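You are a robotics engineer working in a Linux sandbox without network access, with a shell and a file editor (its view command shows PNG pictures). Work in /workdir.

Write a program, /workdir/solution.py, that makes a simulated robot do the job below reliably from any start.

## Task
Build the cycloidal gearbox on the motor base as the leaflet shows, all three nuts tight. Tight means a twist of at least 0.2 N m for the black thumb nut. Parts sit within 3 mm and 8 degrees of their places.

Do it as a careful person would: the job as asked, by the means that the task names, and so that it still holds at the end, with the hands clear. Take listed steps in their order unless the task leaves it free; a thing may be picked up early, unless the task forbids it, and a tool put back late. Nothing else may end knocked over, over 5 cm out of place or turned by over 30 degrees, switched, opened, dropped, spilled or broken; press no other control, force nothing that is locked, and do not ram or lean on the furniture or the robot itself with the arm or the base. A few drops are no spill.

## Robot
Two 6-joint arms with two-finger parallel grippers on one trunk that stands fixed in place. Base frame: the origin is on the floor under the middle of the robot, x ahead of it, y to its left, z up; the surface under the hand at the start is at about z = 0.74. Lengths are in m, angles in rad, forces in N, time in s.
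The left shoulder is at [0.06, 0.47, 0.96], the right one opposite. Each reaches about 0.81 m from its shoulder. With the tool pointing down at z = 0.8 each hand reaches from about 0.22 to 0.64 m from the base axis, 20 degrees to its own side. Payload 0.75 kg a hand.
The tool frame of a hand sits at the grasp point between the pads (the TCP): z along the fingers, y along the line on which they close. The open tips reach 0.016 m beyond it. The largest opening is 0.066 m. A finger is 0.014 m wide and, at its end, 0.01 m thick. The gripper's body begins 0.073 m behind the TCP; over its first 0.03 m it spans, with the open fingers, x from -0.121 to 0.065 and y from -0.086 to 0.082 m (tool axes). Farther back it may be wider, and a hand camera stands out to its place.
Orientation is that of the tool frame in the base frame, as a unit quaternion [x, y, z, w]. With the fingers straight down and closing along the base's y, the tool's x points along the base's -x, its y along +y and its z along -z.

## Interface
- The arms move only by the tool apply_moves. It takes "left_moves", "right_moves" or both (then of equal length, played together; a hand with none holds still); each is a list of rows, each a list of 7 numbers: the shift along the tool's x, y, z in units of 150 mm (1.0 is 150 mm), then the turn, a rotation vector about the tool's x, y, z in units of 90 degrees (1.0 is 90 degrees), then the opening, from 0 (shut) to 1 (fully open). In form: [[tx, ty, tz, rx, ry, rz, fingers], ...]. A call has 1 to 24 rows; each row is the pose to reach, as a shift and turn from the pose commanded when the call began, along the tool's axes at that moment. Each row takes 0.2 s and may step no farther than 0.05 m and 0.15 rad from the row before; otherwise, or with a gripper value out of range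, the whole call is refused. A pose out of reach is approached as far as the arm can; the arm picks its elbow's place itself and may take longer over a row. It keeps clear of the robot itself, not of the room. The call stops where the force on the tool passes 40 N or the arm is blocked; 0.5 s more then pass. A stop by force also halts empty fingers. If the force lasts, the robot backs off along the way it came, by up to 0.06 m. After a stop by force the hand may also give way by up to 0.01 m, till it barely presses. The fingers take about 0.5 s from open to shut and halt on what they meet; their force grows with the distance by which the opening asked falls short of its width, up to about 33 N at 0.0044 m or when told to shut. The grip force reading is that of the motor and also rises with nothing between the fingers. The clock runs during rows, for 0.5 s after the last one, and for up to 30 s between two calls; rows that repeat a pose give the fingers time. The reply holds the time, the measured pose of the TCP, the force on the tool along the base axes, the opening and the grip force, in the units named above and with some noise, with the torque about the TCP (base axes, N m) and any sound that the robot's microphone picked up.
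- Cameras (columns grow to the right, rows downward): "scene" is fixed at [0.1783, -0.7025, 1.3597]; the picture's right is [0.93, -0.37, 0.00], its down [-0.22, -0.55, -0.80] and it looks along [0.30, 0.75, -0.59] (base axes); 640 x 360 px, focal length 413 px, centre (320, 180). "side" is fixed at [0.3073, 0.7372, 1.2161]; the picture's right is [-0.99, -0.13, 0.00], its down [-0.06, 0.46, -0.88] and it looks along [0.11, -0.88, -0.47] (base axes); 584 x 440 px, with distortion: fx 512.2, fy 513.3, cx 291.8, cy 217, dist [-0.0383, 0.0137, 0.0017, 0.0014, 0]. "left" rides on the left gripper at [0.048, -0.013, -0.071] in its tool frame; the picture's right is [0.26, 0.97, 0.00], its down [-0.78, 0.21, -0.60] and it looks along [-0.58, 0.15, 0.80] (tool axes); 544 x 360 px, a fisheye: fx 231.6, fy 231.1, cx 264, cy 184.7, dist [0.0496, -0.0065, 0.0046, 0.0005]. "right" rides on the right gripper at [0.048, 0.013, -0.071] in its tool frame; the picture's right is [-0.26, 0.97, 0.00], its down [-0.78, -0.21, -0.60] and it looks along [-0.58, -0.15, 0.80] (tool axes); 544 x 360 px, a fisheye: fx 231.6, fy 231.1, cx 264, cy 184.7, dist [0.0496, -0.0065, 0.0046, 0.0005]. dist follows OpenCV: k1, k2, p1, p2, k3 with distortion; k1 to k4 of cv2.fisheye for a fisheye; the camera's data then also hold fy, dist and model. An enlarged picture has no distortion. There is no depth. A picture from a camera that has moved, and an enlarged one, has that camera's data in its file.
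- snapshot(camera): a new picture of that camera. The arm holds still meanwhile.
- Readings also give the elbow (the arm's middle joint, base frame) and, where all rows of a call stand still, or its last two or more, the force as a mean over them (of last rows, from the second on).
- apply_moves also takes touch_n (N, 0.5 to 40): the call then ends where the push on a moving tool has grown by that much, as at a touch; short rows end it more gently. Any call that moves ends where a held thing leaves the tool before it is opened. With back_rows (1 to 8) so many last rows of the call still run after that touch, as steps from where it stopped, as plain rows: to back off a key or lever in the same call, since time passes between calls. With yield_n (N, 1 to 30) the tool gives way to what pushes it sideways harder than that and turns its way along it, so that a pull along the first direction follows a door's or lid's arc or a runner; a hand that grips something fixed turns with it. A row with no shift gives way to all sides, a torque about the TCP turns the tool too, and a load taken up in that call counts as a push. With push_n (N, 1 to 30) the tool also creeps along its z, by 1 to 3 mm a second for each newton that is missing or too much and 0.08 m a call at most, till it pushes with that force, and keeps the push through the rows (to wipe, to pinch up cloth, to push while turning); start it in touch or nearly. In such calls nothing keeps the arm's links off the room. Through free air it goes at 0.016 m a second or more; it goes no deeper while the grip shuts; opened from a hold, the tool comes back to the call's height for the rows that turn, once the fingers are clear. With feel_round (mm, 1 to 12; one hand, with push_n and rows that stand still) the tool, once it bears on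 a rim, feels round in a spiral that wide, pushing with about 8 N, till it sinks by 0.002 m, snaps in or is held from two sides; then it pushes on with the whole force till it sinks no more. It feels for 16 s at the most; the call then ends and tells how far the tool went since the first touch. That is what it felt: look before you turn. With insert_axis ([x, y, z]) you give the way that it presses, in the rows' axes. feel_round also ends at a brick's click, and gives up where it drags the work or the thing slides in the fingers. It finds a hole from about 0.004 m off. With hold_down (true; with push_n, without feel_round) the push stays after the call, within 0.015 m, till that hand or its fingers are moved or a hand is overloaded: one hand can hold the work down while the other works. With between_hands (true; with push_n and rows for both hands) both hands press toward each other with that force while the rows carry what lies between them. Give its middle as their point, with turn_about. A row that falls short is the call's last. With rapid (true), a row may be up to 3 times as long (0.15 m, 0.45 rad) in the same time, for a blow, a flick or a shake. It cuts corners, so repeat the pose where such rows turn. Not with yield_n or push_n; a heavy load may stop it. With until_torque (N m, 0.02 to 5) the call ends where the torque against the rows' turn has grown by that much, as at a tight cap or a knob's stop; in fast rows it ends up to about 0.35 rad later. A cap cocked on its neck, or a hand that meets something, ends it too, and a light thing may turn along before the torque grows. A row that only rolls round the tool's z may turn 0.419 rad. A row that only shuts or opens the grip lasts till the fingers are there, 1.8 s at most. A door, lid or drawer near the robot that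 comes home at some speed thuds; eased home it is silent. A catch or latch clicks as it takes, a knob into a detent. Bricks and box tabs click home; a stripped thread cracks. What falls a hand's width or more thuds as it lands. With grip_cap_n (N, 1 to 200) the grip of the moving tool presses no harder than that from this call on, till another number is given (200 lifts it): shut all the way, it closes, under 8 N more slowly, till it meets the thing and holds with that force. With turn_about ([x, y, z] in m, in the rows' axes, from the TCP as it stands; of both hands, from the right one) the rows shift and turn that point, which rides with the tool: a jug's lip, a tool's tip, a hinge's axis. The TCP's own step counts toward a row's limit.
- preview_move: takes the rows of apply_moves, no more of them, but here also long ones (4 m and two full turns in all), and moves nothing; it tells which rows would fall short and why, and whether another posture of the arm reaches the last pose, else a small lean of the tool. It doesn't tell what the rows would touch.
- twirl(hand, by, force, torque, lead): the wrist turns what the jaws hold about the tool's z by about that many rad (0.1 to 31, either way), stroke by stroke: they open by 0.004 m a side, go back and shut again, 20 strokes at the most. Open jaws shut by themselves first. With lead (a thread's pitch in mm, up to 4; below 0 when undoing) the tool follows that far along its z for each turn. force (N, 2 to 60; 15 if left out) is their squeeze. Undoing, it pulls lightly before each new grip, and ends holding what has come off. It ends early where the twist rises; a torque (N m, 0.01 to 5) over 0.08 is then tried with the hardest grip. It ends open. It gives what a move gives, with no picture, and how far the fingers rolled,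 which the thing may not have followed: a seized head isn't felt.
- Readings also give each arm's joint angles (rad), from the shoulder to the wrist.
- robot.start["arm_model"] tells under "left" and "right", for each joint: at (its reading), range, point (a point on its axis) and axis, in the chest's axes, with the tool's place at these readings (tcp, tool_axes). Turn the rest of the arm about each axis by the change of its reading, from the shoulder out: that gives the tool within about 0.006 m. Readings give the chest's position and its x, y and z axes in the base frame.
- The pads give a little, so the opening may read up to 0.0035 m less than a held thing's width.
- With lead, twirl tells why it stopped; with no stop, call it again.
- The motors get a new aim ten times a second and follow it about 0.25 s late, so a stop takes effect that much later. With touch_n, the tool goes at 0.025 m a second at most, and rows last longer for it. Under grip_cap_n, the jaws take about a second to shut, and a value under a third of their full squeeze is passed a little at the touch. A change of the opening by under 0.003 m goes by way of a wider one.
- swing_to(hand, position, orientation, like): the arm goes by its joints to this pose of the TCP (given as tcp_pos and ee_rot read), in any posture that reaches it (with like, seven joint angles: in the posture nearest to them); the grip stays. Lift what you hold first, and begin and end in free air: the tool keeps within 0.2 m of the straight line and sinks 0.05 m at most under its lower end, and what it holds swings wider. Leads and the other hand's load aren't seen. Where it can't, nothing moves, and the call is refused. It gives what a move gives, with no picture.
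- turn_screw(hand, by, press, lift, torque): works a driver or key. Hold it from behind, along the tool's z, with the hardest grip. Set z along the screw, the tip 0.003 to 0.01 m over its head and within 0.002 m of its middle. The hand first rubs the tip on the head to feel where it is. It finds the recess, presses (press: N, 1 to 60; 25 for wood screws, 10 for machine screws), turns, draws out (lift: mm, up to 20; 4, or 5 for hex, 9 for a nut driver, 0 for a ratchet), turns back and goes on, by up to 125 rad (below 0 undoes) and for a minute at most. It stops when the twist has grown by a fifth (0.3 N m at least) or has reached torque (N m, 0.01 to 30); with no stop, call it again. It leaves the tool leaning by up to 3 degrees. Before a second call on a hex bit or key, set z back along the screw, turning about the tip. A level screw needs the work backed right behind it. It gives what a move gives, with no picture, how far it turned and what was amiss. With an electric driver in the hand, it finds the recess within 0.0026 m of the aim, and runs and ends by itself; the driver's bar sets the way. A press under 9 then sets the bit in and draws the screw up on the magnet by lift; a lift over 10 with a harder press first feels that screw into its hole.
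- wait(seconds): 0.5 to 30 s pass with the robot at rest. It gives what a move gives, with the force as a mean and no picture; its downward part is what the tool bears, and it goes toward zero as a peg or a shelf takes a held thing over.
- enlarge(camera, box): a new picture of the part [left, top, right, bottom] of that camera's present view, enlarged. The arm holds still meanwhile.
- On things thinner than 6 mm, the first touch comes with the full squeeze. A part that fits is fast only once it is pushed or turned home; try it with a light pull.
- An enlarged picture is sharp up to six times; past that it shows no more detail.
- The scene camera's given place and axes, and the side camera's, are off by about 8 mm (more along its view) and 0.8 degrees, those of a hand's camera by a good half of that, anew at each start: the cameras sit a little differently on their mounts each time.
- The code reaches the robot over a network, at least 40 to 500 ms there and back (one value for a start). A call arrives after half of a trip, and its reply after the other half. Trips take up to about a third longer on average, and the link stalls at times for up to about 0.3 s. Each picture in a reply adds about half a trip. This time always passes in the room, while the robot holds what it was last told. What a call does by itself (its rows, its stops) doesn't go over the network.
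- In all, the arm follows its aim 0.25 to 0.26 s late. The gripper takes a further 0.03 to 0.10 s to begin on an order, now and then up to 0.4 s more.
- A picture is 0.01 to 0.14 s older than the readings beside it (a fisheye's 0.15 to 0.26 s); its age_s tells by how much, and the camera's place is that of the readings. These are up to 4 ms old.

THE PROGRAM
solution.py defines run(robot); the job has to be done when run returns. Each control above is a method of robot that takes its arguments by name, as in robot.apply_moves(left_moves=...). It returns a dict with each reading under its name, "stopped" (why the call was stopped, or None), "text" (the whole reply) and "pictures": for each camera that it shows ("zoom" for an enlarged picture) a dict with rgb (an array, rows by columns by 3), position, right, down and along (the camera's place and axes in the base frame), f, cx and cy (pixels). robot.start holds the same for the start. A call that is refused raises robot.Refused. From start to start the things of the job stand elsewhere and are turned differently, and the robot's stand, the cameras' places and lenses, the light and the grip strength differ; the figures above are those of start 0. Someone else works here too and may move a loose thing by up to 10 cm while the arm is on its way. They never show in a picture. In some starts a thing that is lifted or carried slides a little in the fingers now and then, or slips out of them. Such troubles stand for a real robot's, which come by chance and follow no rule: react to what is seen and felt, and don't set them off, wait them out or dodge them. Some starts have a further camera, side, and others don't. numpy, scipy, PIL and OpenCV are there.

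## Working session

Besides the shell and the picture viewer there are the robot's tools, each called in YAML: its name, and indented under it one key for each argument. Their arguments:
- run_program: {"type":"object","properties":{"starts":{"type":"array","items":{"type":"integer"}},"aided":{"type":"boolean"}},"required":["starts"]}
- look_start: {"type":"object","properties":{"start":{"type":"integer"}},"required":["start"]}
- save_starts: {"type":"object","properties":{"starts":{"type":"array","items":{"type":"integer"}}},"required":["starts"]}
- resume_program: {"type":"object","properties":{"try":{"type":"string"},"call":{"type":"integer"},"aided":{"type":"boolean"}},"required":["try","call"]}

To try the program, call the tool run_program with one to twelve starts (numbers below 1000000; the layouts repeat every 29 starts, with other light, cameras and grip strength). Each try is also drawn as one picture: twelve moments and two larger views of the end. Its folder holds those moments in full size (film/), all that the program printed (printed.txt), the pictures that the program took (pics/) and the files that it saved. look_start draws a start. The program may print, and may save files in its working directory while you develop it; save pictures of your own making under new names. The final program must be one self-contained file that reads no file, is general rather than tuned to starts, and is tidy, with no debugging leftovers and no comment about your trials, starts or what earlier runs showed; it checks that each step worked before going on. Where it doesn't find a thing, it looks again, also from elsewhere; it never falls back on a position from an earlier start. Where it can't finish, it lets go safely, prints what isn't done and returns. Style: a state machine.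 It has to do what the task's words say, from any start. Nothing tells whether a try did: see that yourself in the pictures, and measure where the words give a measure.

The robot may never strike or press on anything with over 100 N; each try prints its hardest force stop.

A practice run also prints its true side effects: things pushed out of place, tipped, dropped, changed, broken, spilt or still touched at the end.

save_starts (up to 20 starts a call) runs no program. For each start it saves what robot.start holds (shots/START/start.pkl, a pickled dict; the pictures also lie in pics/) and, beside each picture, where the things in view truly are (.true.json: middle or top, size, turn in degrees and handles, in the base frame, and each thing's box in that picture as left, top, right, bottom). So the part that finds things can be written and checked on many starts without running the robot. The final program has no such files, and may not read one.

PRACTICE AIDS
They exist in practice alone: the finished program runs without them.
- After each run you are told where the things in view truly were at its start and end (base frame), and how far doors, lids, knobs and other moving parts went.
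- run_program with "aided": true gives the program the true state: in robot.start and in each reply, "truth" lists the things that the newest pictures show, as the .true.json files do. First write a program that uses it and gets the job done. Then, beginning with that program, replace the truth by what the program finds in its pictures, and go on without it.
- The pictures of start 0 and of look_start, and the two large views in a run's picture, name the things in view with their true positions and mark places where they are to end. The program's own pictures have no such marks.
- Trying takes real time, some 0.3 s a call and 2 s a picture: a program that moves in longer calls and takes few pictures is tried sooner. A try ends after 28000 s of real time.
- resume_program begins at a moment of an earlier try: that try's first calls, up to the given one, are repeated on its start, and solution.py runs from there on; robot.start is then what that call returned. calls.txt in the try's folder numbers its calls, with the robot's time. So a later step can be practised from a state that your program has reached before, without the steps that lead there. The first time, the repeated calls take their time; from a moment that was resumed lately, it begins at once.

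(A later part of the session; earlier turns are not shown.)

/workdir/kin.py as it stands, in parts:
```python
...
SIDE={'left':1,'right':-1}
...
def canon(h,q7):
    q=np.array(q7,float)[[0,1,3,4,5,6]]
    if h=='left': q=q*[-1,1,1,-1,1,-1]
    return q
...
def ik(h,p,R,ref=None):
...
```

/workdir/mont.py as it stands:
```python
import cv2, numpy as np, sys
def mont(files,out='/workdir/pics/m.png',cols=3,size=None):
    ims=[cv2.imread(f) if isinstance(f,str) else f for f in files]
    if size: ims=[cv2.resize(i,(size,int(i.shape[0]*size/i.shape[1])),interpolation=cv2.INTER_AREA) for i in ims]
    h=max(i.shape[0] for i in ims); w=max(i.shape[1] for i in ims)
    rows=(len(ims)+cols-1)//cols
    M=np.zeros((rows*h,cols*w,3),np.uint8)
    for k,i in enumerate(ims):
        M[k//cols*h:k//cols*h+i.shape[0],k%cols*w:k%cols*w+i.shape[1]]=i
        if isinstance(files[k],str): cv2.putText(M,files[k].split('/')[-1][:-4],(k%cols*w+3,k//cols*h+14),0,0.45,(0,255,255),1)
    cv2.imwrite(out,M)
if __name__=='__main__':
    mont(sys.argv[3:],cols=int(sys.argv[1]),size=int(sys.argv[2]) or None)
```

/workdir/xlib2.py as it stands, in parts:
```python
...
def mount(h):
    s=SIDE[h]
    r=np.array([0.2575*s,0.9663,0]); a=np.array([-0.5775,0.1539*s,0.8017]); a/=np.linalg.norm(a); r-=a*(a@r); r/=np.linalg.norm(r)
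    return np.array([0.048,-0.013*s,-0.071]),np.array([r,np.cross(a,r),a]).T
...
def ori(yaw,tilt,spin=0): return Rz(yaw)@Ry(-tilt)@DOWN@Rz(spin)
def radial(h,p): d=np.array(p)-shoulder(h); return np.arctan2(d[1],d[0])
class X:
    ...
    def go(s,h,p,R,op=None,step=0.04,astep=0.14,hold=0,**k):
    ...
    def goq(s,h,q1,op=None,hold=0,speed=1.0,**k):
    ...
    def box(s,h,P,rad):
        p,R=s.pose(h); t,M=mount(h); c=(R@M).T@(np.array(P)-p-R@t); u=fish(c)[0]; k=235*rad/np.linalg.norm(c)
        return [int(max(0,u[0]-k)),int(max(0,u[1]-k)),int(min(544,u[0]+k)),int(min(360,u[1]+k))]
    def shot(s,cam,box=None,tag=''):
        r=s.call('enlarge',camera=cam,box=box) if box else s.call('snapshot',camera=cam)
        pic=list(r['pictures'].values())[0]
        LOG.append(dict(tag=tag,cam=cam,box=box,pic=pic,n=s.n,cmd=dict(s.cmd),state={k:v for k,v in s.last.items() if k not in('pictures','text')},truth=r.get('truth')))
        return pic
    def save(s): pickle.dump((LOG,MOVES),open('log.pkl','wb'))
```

```bash
cd /workdir; d=$(ls -d runs/* | tail -1); cat > t5.py <<'EOF'
from kin import *
import pickle,sys
np.set_printoptions(suppress=True,precision=1,linewidth=200)
L,M=pickle.load(open(sys.argv[1]+'/log.pkl','rb'))
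q0=None
for m in M[1:]:
    if 'mark' in m: print(m['mark']); continue
    h=m['h']; s=m['state']; qr=canon(h,s[h+'_joint angles']); qc=ik(h,*m['cmd'])
    if q0 is None: q0=qc
    print(np.round((qc-q0)*1e3).astype(int),np.round((qr-q0)*1e3).astype(int),(s[h+'_tcp_pos']-m['cmd'][0])*1e3)
EOF
python3 t5.py $d | sed 's/  */ /g'; tail -32 $d/printed.txt | cut -c1-600 | tail -5
```

```text
[0 0 0 0 0 0] [ 0 -14 -6 0 9 5] [0.7 0.7 9.5]
joint 1
[ 0 10 0 0 0 0] [ 0 -5 0 0 0 2] [1.2 0.6 8.6]
[ 0 20 0 0 0 0] [ 0 5 1 0 -2 2] [0.9 0.7 7.8]
[ 0 30 0 0 0 0] [ 0 17 1 0 0 2] [0.7 0.6 6.8]
[ 0 40 0 0 0 0] [ 0 28 1 0 0 2] [0.9 0.6 6.9]
[ 0 50 0 0 0 0] [ 0 37 1 0 0 2] [0.9 0.6 7.2]
[ 0 60 0 0 0 0] [ 0 49 1 0 -4 2] [1.1 0.8 5.6]
[ 0 50 0 0 0 0] [ 0 50 1 5 3 0] [-1. -0.2 0.2]
[ 0 40 0 0 0 0] [ 0 50 -4 5 9 0] [-1.4 -0.8 -4.2]
[ 0 30 0 0 0 0] [ 0 50 -4 2 5 2] [-1.3 -0.7 -9.2]
[ 0 20 0 0 0 0] [ 0 50 -4 2 2 2] [ -1.3 -0.8 -14.2]
[ 0 10 0 0 0 0] [ 0 45 -4 2 3 2] [ -1.8 -1.3 -17.8]
[0 0 0 0 0 0] [ 0 35 -4 2 5 2] [ -1.7 -1.3 -17.5]
[ 0 -10 0 0 0 0] [ 0 26 -4 2 5 2] [ -1.7 -1.3 -17.9]
[ 0 -20 0 0 0 0] [ 0 19 -6 2 10 2] [ -1.9 -1.8 -18.7]
[ 0 -30 0 0 0 0] [-2 3 -6 7 7 0] [ -0.9 -1. -15.5]
[ 0 -40 0 0 0 0] [ 0 -9 -6 2 2 2] [ 0.2 -0. -14.1]
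[ 0 -30 0 0 0 0] [ 0 -11 -4 2 0 2] [ 0.4 0.5 -8.6]
[ 0 -20 0 0 0 0] [ 0 -11 -4 2 0 2] [ 0.6 0.8 -3.3]
[ 0 -10 0 0 0 0] [ 0 -11 -4 0 0 3] [1.2 0.9 2. ]
[0 0 0 0 0 0] [ 0 -11 -4 0 0 3] [1.4 1.4 7.1]
joint 2
[ 0 0 10 0 0 0] [ 0 -11 5 0 0 3] [1.5 2.1 7.5]
[ 0 0 20 0 0 0] [ 2 -9 12 0 0 3] [2. 2.5 7.7]
[ 0 0 30 0 0 0] [ 2 -7 22 0 -2 3] [1.8 2.8 6.4]
[ 0 0 40 0 0 0] [ 2 -5 31 0 -2 3] [2.2 3.1 6.8]
[ 0 0 50 0 0 0] [ 2 -5 47 0 -4 3] [0.9 2.1 5. ]
[ 0 0 60 0 0 0] [ 2 -5 61 2 -4 3] [0.1 1.3 3.4]
[ 0 0 50 0 0 0] [ 2 -5 59 2 2 3] [-2. -1.4 0.6]
[ 0 0 40 0 0 0] [ 2 -5 45 2 9 3] [-2.1 -1.4 1.7]
[ 0 0 30 0 0 0] [ 2 -5 38 2 7 3] [-2.6 -2.1 0.6]
[ 0 0 20 0 0 0] [ 2 -5 27 2 7 3] [-2.4 -1.9 0.5]
[ 0 0 10 0 0 0] [ 2 -5 13 2 9 3] [-1.8 -1.5 1.6]
[0 0 0 0 0 0] [ 2 -5 3 3 10 3] [-2.1 -1.5 1.6]
[ 0 0 -10 0 0 0] [ 0 -5 -2 7 9 -7] [-2.8 -2.1 -0.1]
[ 0 0 -20 0 0 0] [ 0 -5 -9 2 7 -7] [-2.3 -2.8 -0.9]
[ 0 0 -30 0 0 0] [ 0 -5 -18 2 3 0] [-2.4 -2.9 -1.5]
[ 0 0 -40 0 0 0] [ 0 -4 -30 3 5 0] [-2.1 -2.8 -0.6]
[ 0 0 -30 0 0 0] [ 0 -4 -30 2 0 0] [ 0.5 -0. 2.7]
[ 0 0 -20 0 0 0] [ 0 -4 -23 2 0 0] [1.2 1. 3.7]
[ 0 0 -10 0 0 0] [ 0 -4 -7 2 -4 0] [0.3 0.1 1.9]
[0 0 0 0 0 0] [ 0 -4 -4 2 -2 0] [1.5 1.2 4. ]
joint 4
[0 0 0 0 5 0] [ 0 -4 -2 2 3 0] [1.1 0.9 3.2]
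[ 0 0 0 0 10 0] [ 0 -4 -2 2 9 0] [1.1 0.8 3. ]
[ 0 0 0 0 15 0] [ 0 -4 -2 3 14 0] [0.7 0.8 3. ]
[ 0 0 0 0 20 0] [ 0 -4 -2 3 16 0] [1.1 1.3 3. ]
[ 0 0 0 0 25 0] [ 0 -4 0 3 21 0] [1.1 1.2 2.7]
[ 0 0 0 0 30 0] [ 0 -4 0 3 26 0] [0.8 1.3 2.5]
[ 0 0 0 0 25 0] [ 0 -4 0 3 26 0] [0.1 0.3 2.2]
[ 0 0 0 0 20 0] [ 0 -4 0 2 28 0] [-0.3 -0.7 1.8]
[ 0 0 0 0 15 0] [ 0 -4 0 2 23 0] [-0.3 -0.7 2. ]
[ 0 0 0 0 10 0] [ 0 -4 0 2 16 0] [ 0. -0.6 1.8]
[0 0 0 0 5 0] [ 0 -2 0 2 7 0] [0.1 0.2 2. ]
[0 0 0 0 0 0] [ 0 -2 0 2 7 0] [-0.5 -0.4 1.7]
[ 0 0 0 0 -5 0] [ 0 -2 0 2 -2 2] [0.1 0.1 1.8]
[ 0 0 0 0 -10 0] [ 0 -2 0 2 -2 0] [-0.5 -0.6 1.4]
[ 0 0 0 0 -15 0] [ 0 -2 -2 2 -11 2] [ 0.1 -0.2 1.5]
[ 0 0 0 0 -20 0] [ 0 -2 0 2 -18 2] [0. 0. 1.7]
[ 0 0 0 0 -15 0] [ 0 -2 0 5 -19 2] [0.5 1.6 1.9]
[ 0 0 0 0 -10 0] [ 0 -2 5 2 -19 2] [0.8 0.6 0.5]
[ 0 0 0 0 -5 0] [ 0 -2 5 0 -11 2] [-0.1 -0.2 -0. ]
[0 0 0 0 0 0] [ 0 -2 5 0 -11 2] [0.4 0.5 0.1]
joint 0
[3 0 0 0 0 0] [ 0 -2 7 5 -11 -3] [ 0.9 -0.2 -0.1]
[6 0 0 0 0 0] [ 2 -2 7 7 -9 -5] [ 1.1 -0.5 -0.1]
[9 0 0 0 0 0] [ 5 -2 7 7 -9 -5] [ 1.3 -0.7 -0.3]
[12 0 0 0 0 0] [ 9 -2 7 7 -7 -3] [ 1. -0.9 -0.5]
[15 0 0 0 0 0] [12 -2 7 5 -7 -3] [ 0.7 -0.8 -0.5]
[18 0 0 0 0 0] [16 -2 7 3 -7 0] [ 0. -0.5 -0.5]
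[15 0 0 0 0 0] [17 -2 7 3 -5 0] [-1.3 0.4 -0.5]
[12 0 0 0 0 0] [16 -2 5 3 -5 0] [-1.9 0.9 -0.2]
[9 0 0 0 0 0] [12 -2 5 3 -4 -3] [-1.5 0.7 -0.4]
[6 0 0 0 0 0] [10 0 5 0 2 2] [-2.3 0.3 -0.3]
[3 0 0 0 0 0] [7 0 3 0 2 2] [-1.8 0.2 -0.6]
[0 0 0 0 0 0] [ 2 0 3 0 2 -2] [-1.2 -0.2 0.1]
[-3 0 0 0 0 0] [-2 0 3 5 2 -2] [-1.3 0.1 -0. ]
[-6 0 0 0 0 0] [-5 0 3 7 2 -3] [-1.8 0.2 -0. ]
[-9 0 0 0 0 0] [-7 0 1 7 2 -5] [-2. 0.6 0.1]
[-12 0 0 0 0 0] [-9 0 1 5 7 0] [-2.9 0.6 0.2]
[-9 0 0 0 0 0] [-9 0 0 5 5 0] [-1.2 -0.3 0.4]
[-6 0 0 0 0 0] [-9 0 0 5 5 0] [-0.2 -1.2 0.4]
[-3 0 0 0 0 0] [-5 0 0 5 2 -2] [ 0.8 -1. 0.5]
[0 0 0 0 0 0] [-2 0 0 5 -2 -2] [0.9 0.2 0.6]
joint 3
[0 0 0 5 0 0] [-2 0 0 7 -2 -2] [ 0.9 -0. 0.4]
[ 0 0 0 10 0 0] [-2 0 0 9 -2 -2] [ 1.3 -0.5 0.3]
[ 0 0 0 15 0 0] [-2 0 0 12 0 -2] [ 1.3 -0.6 0.4]
[ 0 0 0 20 0 0] [-2 0 0 17 0 -2] [ 1.3 -0.6 0.3]
[ 0 0 0 25 0 0] [-2 0 0 23 2 -2] [ 0.9 -1. 0.4]
[ 0 0 0 30 0 0] [ 0 0 0 28 0 -2] [ 0.9 -0.5 0.1]
[ 0 0 0 25 0 0] [ 0 0 0 28 0 -2] [0.2 0. 0.1]
[ 0 0 0 20 0 0] [ 0 0 0 26 0 -2] [-0.1 0.3 0.1]
[ 0 0 0 15 0 0] [ 0 0 0 26 0 -2] [-0.8 0.8 -0. ]
[ 0 0 0 10 0 0] [ 0 0 0 14 0 2] [ 0.2 0.1 -0.1]
[0 0 0 5 0 0] [ 0 0 1 14 2 -3] [-0.8 0.5 -0.2]
[0 0 0 0 0 0] [0 2 0 3 2 0] [-0.3 -0.2 -0.2]
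[ 0 0 0 -5 0 0] [0 2 1 3 2 0] [-0.9 0.2 -0.2]
[ 0 0 0 -10 0 0] [ 0 2 1 -5 2 0] [-0.2 -0.1 -0.1]
[ 0 0 0 -15 0 0] [ 0 2 1 -7 2 0] [-0.8 0.3 -0.2]
[ 0 0 0 -20 0 0] [ 0 2 1 -14 2 -2] [-0.7 -0.2 -0.6]
[ 0 0 0 -15 0 0] [ 0 2 1 -10 2 -2] [-0.9 0.1 -0.7]
[ 0 0 0 -10 0 0] [ 0 2 1 -9 2 -2] [-0.4 -0.4 -0.8]
[ 0 0 0 -5 0 0] [ 0 2 1 -3 0 -2] [-0.4 -0.3 -0.7]
[0 0 0 0 0 0] [ 0 2 3 3 0 -2] [-0.8 0. -0.7]
joint 5
[0 0 0 0 0 5] [ 0 2 3 3 0 -2] [-0.9 0. -0.8]
[ 0 0 0 0 0 10] [ 0 2 3 2 -4 7] [-0.4 0.3 -0.8]
[ 0 0 0 0 0 15] [ 0 2 3 2 3 10] [-1.2 -0.8 -1.2]
[ 0 0 0 0 0 20] [ 0 2 3 3 5 10] [-1.4 -0.9 -1.1]
[ 0 0 0 0 0 25] [ 0 2 1 2 5 19] [-1.2 -0.9 -1. ]
[ 0 0 0 0 0 30] [ 0 2 1 0 5 28] [-0.9 -1. -1. ]
[ 0 0 0 0 0 25] [ 0 2 1 0 5 28] [-0.9 -1. -0.9]
[ 0 0 0 0 0 20] [ 0 2 1 0 5 21] [-0.9 -0.9 -0.9]
[ 0 0 0 0 0 15] [ 0 2 1 0 5 21] [-0.8 -0.8 -0.8]
[ 0 0 0 0 0 10] [ 0 2 1 0 5 14] [-0.7 -0.7 -0.7]
[0 0 0 0 0 5] [0 2 1 0 3 7] [-0.6 -0.6 -0.8]
[0 0 0 0 0 0] [0 2 1 0 3 7] [-0.5 -0.5 -0.8]
[ 0 0 0 0 0 -5] [0 2 1 0 0 0] [-0.1 -0.1 -0.7]
[ 0 0 0 0 0 -10] [ 0 2 1 0 2 -3] [-0.2 -0.2 -0.8]
[ 0 0 0 0 0 -15] [ 0 2 1 0 -5 -12] [ 0.4 0.5 -0.3]
[ 0 0 0 0 0 -20] [ -2 2 1 7 -2 -24] [ 0. 0.4 -0.7]
[ 0 0 0 0 0 -15] [ -2 2 1 5 -2 -24] [ 0.3 0.2 -0.7]
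[ 0 0 0 0 0 -10] [ -2 2 1 0 -2 -16] [ 0.8 -0.2 -0.6]
[ 0 0 0 0 0 -5] [ 0 2 0 0 3 -10] [ 0.1 -0.8 -0.8]
[0 0 0 0 0 0] [ 0 2 0 5 3 -9] [-0.4 -0.3 -0.7]
hold
[0 0 0 0 0 0] [-2 2 0 5 3 -7] [-0.4 -0.3 -0.8]
[0 0 0 0 0 0] [-2 2 0 5 3 -7] [-0.4 -0.3 -0.8]
[0 0 0 0 0 0] [-2 2 0 5 3 -7] [-0.3 -0.3 -0.8]
[0 0 0 0 0 0] [-2 2 0 5 3 -7] [-0.3 -0.3 -0.9]
[0 0 0 0 0 0] [-2 2 1 5 2 -7] [-0.3 -0.4 -1.1]
z
[ 0 3 5 0 -8 0] [-2 2 1 5 -5 -7] [0.7 0.4 2. ]
[ 0 7 9 0 -16 0] [ -2 2 1 5 -12 -7] [1.4 1.3 5.1]
[ 0 11 14 0 -24 0] [ -2 3 8 5 -21 -5] [1.3 1.1 6.5]
[ 0 14 18 0 -32 0] [ -2 5 8 5 -25 -5] [1.3 1.3 7.6]
[ 0 18 22 0 -40 0] [ -2 10 10 5 -33 -3] [1.9 2.3 8.2]
[ 0 22 26 0 -48 0] [ -2 10 19 5 -42 -3] [1. 1.5 8.3]
[ 0 26 30 0 -56 0] [ 0 14 24 5 -51 -3] [0.8 1.2 8.4]
[ 0 30 34 0 -64 0] [ 0 21 26 5 -54 -3] [0.9 1.5 7.8]
[ 0 34 38 0 -72 0] [ 0 26 27 5 -66 -3] [1.9 2.3 7.9]
[ 0 38 41 0 -80 0] [ 0 28 34 5 -75 -3] [1.2 1.9 7.6]
[ 0 42 45 0 -87 0] [ 0 31 40 5 -82 -3] [1.2 1.5 8.1]
[ 0 38 41 0 -80 0] [ 0 31 40 5 -80 -3] [0.7 1.2 4.6]
[ 0 34 38 0 -72 0] [ 0 31 40 5 -73 -3] [-0.1 0.3 1.5]
[ 0 30 34 0 -64 0] [ 0 31 40 5 -68 -3] [-0.8 -0.1 -2. ]
[ 0 26 30 0 -56 0] [ 0 31 38 5 -61 -3] [-1.8 -1.4 -5.3]
[ 0 22 26 0 -48 0] [ -2 31 36 5 -51 -3] [-2.2 -2.6 -7.9]
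[ 0 18 22 0 -40 0] [ -2 31 33 5 -44 -3] [-2. -2.6 -9.9]
[ 0 14 18 0 -32 0] [ -2 31 29 5 -37 -3] [ -2.2 -2.7 -11.7]
[ 0 11 14 0 -24 0] [ -2 31 22 5 -28 -3] [ -2. -2.5 -13.1]
[ 0 7 9 0 -16 0] [ -2 31 15 5 -18 -3] [ -2. -2.6 -14.1]
[ 0 3 5 0 -8 0] [ -2 31 12 7 -11 -3] [ -2. -2.3 -16. ]
[0 0 0 0 0 0] [-2 30 8 7 -2 -3] [ -2.6 -3.1 -18.4]
[ 0 -3 -5 0 8 0] [-2 28 5 7 5 -3] [ -2.6 -3.5 -19.3]
[ 0 -7 -10 0 16 0] [-2 24 1 7 14 -3] [ -2.7 -3.5 -19.5]
[ 0 -10 -15 0 25 0] [-2 24 -7 7 23 -3] [ -2.1 -2.8 -19.5]
[ 0 -13 -20 0 33 0] [ -2 21 -13 7 31 -3] [ -2.1 -2.5 -19.9]
[ 0 -16 -25 0 41 0] [ -2 14 -14 7 38 -3] [ -2.7 -3.1 -19.4]
[ 0 -19 -30 0 50 0] [ -2 12 -20 7 45 -3] [ -2.4 -2.9 -19.9]
[ 0 -22 -36 0 58 0] [ -2 7 -23 7 54 -3] [ -2.6 -2.9 -19. ]
[ 0 -19 -30 0 50 0] [ -2 7 -25 7 52 -3] [ -2.3 -2.5 -15.5]
[ 0 -16 -25 0 41 0] [ -2 7 -25 7 47 -3] [ -1.6 -1.6 -12. ]
[ 0 -13 -20 0 33 0] [ -2 5 -25 7 38 -3] [-0.3 -0.4 -8.6]
[ 0 -10 -15 0 25 0] [ -2 5 -21 7 30 -3] [ 0.4 0.2 -5.7]
[ 0 -7 -10 0 16 0] [ -2 5 -20 7 23 -3] [ 0.6 1. -2.9]
[ 0 -3 -5 0 8 0] [ -2 5 -11 7 14 -3] [ 0.2 0.3 -2.5]
[0 0 0 0 0 0] [-2 5 -6 7 5 -3] [ 0.3 0.4 -0.8]
rep
[ -27 -108 -30 7 138 -30] [-26 -84 -14 12 133 -28] [ -3.1 -1.8 -17.2]
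[ 0 -39 -73 0 112 0] [ -4 -51 -65 9 122 -5] [-2. -2.8 3.6]
[0 0 0 0 0 0] [ 0 -9 -9 7 7 -2] [1.1 1.8 7.6]
[ -59 -60 -107 16 168 -63] [ -56 -23 -103 19 166 -59] [ -2. 1. -19.7]
[ 0 -39 -73 0 112 0] [ 0 -23 -98 9 126 -3] [ 1.6 3.3 -0. ]
[0 0 0 0 0 0] [ 0 -7 -14 7 10 -2] [1.1 2.6 8.8]
[ -88 -8 -193 23 202 -94] [ -89 -7 -198 28 208 -93] [0.2 0.2 2. ]
[ 0 -39 -73 0 112 0] [ -2 -7 -95 9 127 -5] [ 1.1 1.7 -10.6]
[0 0 0 0 0 0] [ 0 -7 -7 9 3 -2] [0.7 2. 6.3]
swing
[ 0 -11 -16 0 27 0] [ 0 -5 -6 3 26 0] [-2. -2. -6.1]
[ 0 -11 -16 0 27 0] [ 0 -4 -6 2 30 0] [-2.4 -2.6 -6.6]
chest position: [-0.0001, 0.0, 0.9599]
chest axes: [[1.0, 0.0, 0.0], [0.0, 1.0, 0.0], [0.0, 0.0, 1.0]]
174 go right t 150.4 dt 0.7 cmd [ 0.4  -0.06  0.91] err [-2.4 -2.6 -6.6] dq [-0.4619  6.6381  9.8989  2.      2.8704  0.    ] F [-6.5, -8.2, -0.4] w 0.0662 None
{'stopped': None, 'text': 'every row is in reach', 'every row is in reach': '', 'truth': [{'name': 'brass cam', 'centre': [0.54, 0.023, 0.751], 'size': [0.018, 0.018, 0.022], 'yaw': -177.0, 'tilt': 0, 'foot_top_z': [0.74, 0.762]}, {'name': 'steel roller', 'centre': [0.558, 0.071, 0.758], 'size': [0.01, 0.01, 0.037], 'yaw': 154.0, 'tilt': 0, 'foot_top_z': [0.74, 0.777]}, {'name': 'steel roller', 'centre': [0.594, -0.047, 0.758], 'size': [0.01, 0.01, 0.037], 'yaw': -143.0, 'tilt': 0, 'foot_top_z': [0.74, 0.777]}, {'name': 'steel roller', 'centre': [0.372, 0.137, 0.758], 'size': [0.01, 0.01, 0.03
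{'stopped': None, 'text': 'right hand would fall short: row 1 (row 1: the arm is stretched; short by 0.346 m and 0.0 rad; no clear posture reaches the last pose from here)', 'right hand would fall short': 'row 1 (row 1: the arm is stretched; short by 0.346 m and 0.0 rad; no clear posture reaches the last pose from here)', 'truth': [{'name': 'brass cam', 'centre': [0.54, 0.023, 0.751], 'size': [0.018, 0.018, 0.022], 'yaw': -177.0, 'tilt': 0, 'foot_top_z': [0.74, 0.762]}, {'name': 'steel roller', 'centre': [0.558, 0.071, 0.758], 'size': [0.01, 0.01, 0.037], 'yaw': 154.0, 'tilt': 0, 'foot_top_z':
```

```bash
cd /workdir; cat kin.py xlib2.py > solution.py; cat >> solution.py <<'EOF'
def run(robot):
    x=X(robot)
    park={h:ik(h,np.array([0.30,0.38*SIDE[h],1.05]),ori(-0.3*SIDE[h],0)) for h in SIDE}
    x.goq('right',park['right'])
    def views(h,name,c,rad,specs):
        c=np.array(c); tm,Rm=mount(h)
        for yaw,tilt,dist in specs:
            R=ori(radial(h,c)+yaw,tilt); p=c-R@tm-R@Rm[:,2]*dist
            q=ik(h,p,R)
            if q is None or q[2]<0.35: print('skip',name,yaw,tilt); continue
            x.goq(h,ik(h,p+[0,0,0.06],R) if ik(h,p+[0,0,0.06],R) is not None else q); x.goq(h,q,hold=2)
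            x.shot(h,x.box(h,c,rad+0.012),name)
        p,R=x.cmd[h]; x.goq(h,ik(h,np.array([p[0]-0.03,p[1],0.95]),R))
    S=[(0,0,0.2),(0,0.6,0.22),(0.9,0.5,0.22),(-0.9,0.5,0.22)]
    h='left'
    views(h,'disc',[0.571,0.144,0.75],0.032,S+[(0,-0.3,0.17)])
    views(h,'flange',[0.585,0.218,0.765],0.035,S+[(0,0.85,0.24)])
    views(h,'cam',[0.54,0.023,0.75],0.014,[(0,0.2,0.2),(0,0.4,0.2),(0.5,0.4,0.2),(-0.5,0.4,0.2)])
    views(h,'roller',[0.471,0.227,0.758],0.02,[(0,0,0.16),(0,0.7,0.2)])
    x.goq(h,park[h])
    h='right'
    views(h,'cover',[0.553,-0.266,0.75],0.068,S+[(0,-0.3,0.2)])
    views(h,'nut',[0.407,-0.147,0.748],0.016,[(0,0,0.15),(0,0.6,0.2),(0,-0.4,0.15)])
    views(h,'shaft',[0.405,-0.02,0.815],0.016,[(0,0,0.16),(0,0.7,0.2),(-0.9,0.7,0.2),(0.9,0.7,0.2)])
    # fingers
    p=np.array([0.40,-0.10,0.95]); R=ori(0,0)
    x.goq('right',ik('right',p,R))
    for op in (1,0.7,0.4,0.15,0):
        x.go('right',p,R,op=op,hold=4); x.shot('right',None,'fing'); x.shot('right',[150,70,380,300],'fingz')
    x.go('right',p,R,op=1,hold=4)
    for spin in (0,np.pi/2):
        x.goq('right',ik('right',p,ori(0,0,spin)),hold=2)
        x.shot('side',[180,0,440,220],'grip')
    x.save()
EOF
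```

```text
(no output)
```

run_program:
  starts: [0]
  aided: true

```text
start 0: the program ran to its end; ended at 159 s after 114 calls; force stops 1, the hardest at 40 N; side effects: rig scale holder was pushed out of place; picture: runs/007_start0/film.png
truly, at the start (base frame, m): brass cam middle [0.54, 0.023, 0.751], turned -177.0 degrees; steel roller middle [0.558, 0.071, 0.758], turned 154.0 degrees; steel roller middle [0.594, -0.047, 0.758], turned -143.0 degrees; steel roller middle [0.372, 0.137, 0.758], turned 85.0 degrees; steel roller middle [0.263, 0.263, 0.758], turned 33.0 degrees; steel roller middle [0.471, 0.227, 0.758], turned -117.0 degrees; steel roller middle [0.456, 0.162, 0.758], turned 78.0 degrees; steel roller middle [0.307, -0.178, 0.758], turned 161.0 degrees; green lobed disc middle [0.571, 0.144, 0.751], turned 97.0 degrees; purple output flange middle [0.585, 0.218, 0.768], turned 169.0 degrees; clear cover middle [0.553, -0.266, 0.75], turned -169.0 degrees; black thumb nut middle [0.274, -0.278, 0.748], turned -58.0 degrees; black thumb nut middle [0.232, -0.179, 0.748], turned 15.0 degrees; black thumb nut middle [0.407, -0.147, 0.748], turned 166.0 degrees; roller holder middle [0.29, 0.17, 0.749], turned -90.0 degrees; motor base middle [0.405, -0.02, 0.795], turned -90.0 degrees
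truly, at the end (base frame, m): brass cam middle [0.54, 0.023, 0.751], turned -177.0 degrees; steel roller middle [0.558, 0.071, 0.758], turned 154.0 degrees; steel roller middle [0.594, -0.047, 0.758], turned -143.0 degrees; steel roller middle [0.372, 0.137, 0.758], turned 85.0 degrees; steel roller middle [0.263, 0.263, 0.758], turned 33.0 degrees; steel roller middle [0.471, 0.227, 0.758], turned -117.0 degrees; steel roller middle [0.466, 0.152, 0.745], turned 44.0 degrees; steel roller middle [0.307, -0.178, 0.758], turned 161.0 degrees; green lobed disc middle [0.571, 0.144, 0.751], turned 97.0 degrees; purple output flange middle [0.585, 0.218, 0.768], turned 169.0 degrees; clear cover middle [0.553, -0.266, 0.75], turned -169.0 degrees; black thumb nut middle [0.274, -0.278, 0.748], turned -58.0 degrees; black thumb nut middle [0.232, -0.179, 0.748], turned 15.0 degrees; black thumb nut middle [0.407, -0.147, 0.748], turned 166.0 degrees; motor base middle [0.406, -0.021, 0.795], turned -91.0 degrees; blue lock pin middle [0.281, 0.458, 0.755], turned -90.0 degrees
 1.6 cmd [ 0.3245 -0.0958  0.8398] err [0.6457 4.6347 5.9516] dq [   8.3133   -7.4194  -11.844   215.4397    0.2727 -199.3796] F [1.2, 1.3, 1.1] w 0.0662 None
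87 goq right t 129.2 dt 2.0 cmd [ 0.2955 -0.004   0.8998] err [ 2.6714 -2.754   1.7516] dq [ -5.4059 -10.8122  14.0845  -7.3318  -8.2985   1.6093] F [-2.5, -12.7, 0.4] w 0.0662 None
88 goq right t 130.7 dt 1.5 cmd [ 0.2955 -0.004   0.8398] err [3.7714 2.846  6.2516] dq [ -5.4059  -1.6809 -16.3612   4.7372   4.5366  -5.2392] F [-0.3, 3.1, 3.8] w 0.0662 None
90 goq right t 135.2 dt 3.0 cmd [ 0.4143 -0.1302  0.8998] err [  0.5646   1.5332 -13.5484] dq [ 2.5885 34.2375 -9.6864  1.362  -4.3495  2.3552] F [11.4, 7.0, -2.7] w 0.0662 None
91 goq right t 136.6 dt 1.0 cmd [ 0.4143 -0.1302  0.8398] err [3.3646 3.2332 3.9516] dq [  1.5885   1.4144 -14.8267   4.9061   5.4977  -1.3344] F [3.0, 1.3, 3.5] w 0.0662 None
93 goq right t 137.9 dt 1.1 cmd [ 0.3843 -0.1302  0.95  ] err [  5.8646   1.2332 -12.1   ] dq [ -9.5606  41.389  -14.7176  17.04     1.2677 -15.7925] F [10.2, 5.6, -2.1] w 0.0662 None
94 goq right t 141.9 dt 2.0 cmd [ 0.4  -0.1   0.95] err [ 0.5 -0.9 -0.9] dq [-3.6266  1.1628  1.2527  7.      0.9918 -0.6266] F [-9.6, -12.4, -3.3] w 0.0662 None
95 go right t 143.5 dt 0.9 cmd [ 0.4  -0.1   0.95] err [ 0.8 -0.6 -0.8] dq [-3.6266  1.1628 -0.7473  7.      0.9918 -0.6266] F [-7.6, -9.5, -1.5] w 0.0662 None
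98 go right t 145.6 dt 1.1 cmd [ 0.4  -0.1   0.95] err [ 1.1 -0.2 -0.7] dq [-3.6266  1.1628 -2.7473  7.     -1.0082 -0.6266] F [-5.9, -6.6, -0.2] w 0.0461 None
101 go right t 147.6 dt 1.3 cmd [ 0.4  -0.1   0.95] err [ 1.3  0.  -0.6] dq [-3.6266  3.1628 -2.7473  7.     -1.0082 -0.6266] F [-5.7, -5.9, -1.2] w 0.0263 None
104 go right t 149.7 dt 1.1 cmd [ 0.4  -0.1   0.95] err [ 1.5  0.2 -0.6] dq [-3.6266  3.1628 -3.7473  7.     -1.0082 -0.6266] F [-5.6, -6.3, -1.4] w 0.0102 None
107 go right t 151.8 dt 1.2 cmd [ 0.4  -0.1   0.95] err [ 1.6  0.3 -0.7] dq [-3.6266  3.1628 -3.7473  7.     -1.0082 -0.6266] F [-0.8, -1.4, 1.8] w 0.0 None
110 go right t 154.0 dt 1.4 cmd [ 0.4  -0.1   0.95] err [ 1.4  0.5 -0.9] dq [-3.6266  5.1628 -3.7473  7.     -3.0082 -0.6266] F [-0.8, -2.0, 0.9] w 0.0661 None
111 goq right t 155.2 dt 1.2 cmd [ 0.4  -0.1   0.95] err [ 1.4  0.5 -1. ] dq [-3.6266  5.1628 -3.7473  7.     -3.0082 -0.6266] F [-0.7, -0.6, 0.9] w 0.0661 None
113 goq right t 158.8 dt 2.2 cmd [ 0.4  -0.1   0.95] err [ 0.9  0.2 -0.4] dq [-3.6266  5.1628 -7.7473  9.      5.9918 -3.4229] F [-9.3, -9.7, -3.6] w 0.0661 None
```

```bash
cd /workdir; d=$(ls -d runs/* | tail -1); grep skip $d/printed.txt; python3 - <<EOF
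import pickle
from mont import mont
L,M=pickle.load(open('$d/log.pkl','rb'))
print([l['tag'] for l in L])
I=lambda t:[l['pic']['rgb'][:,:,::-1] for l in L if l['tag'] in t]
mont(I(['disc','flange','cam','roller']),cols=4,size=440)
mont(I(['cover','nut','shaft']),cols=4,size=440,out='pics/m0.png')
mont(I(['fing','fingz','grip']),cols=4,size=440,out='pics/m1.png')
EOF
```

```text
skip disc 0 -0.3
['disc', 'disc', 'disc', 'disc', 'flange', 'flange', 'flange', 'flange', 'flange', 'cam', 'cam', 'cam', 'cam', 'roller', 'roller', 'cover', 'cover', 'cover', 'cover', 'cover', 'nut', 'nut', 'nut', 'shaft', 'shaft', 'shaft', 'shaft', 'fing', 'fingz', 'fing', 'fingz', 'fing', 'fingz', 'fing', 'fingz', 'fing', 'fingz', 'grip', 'grip']
```

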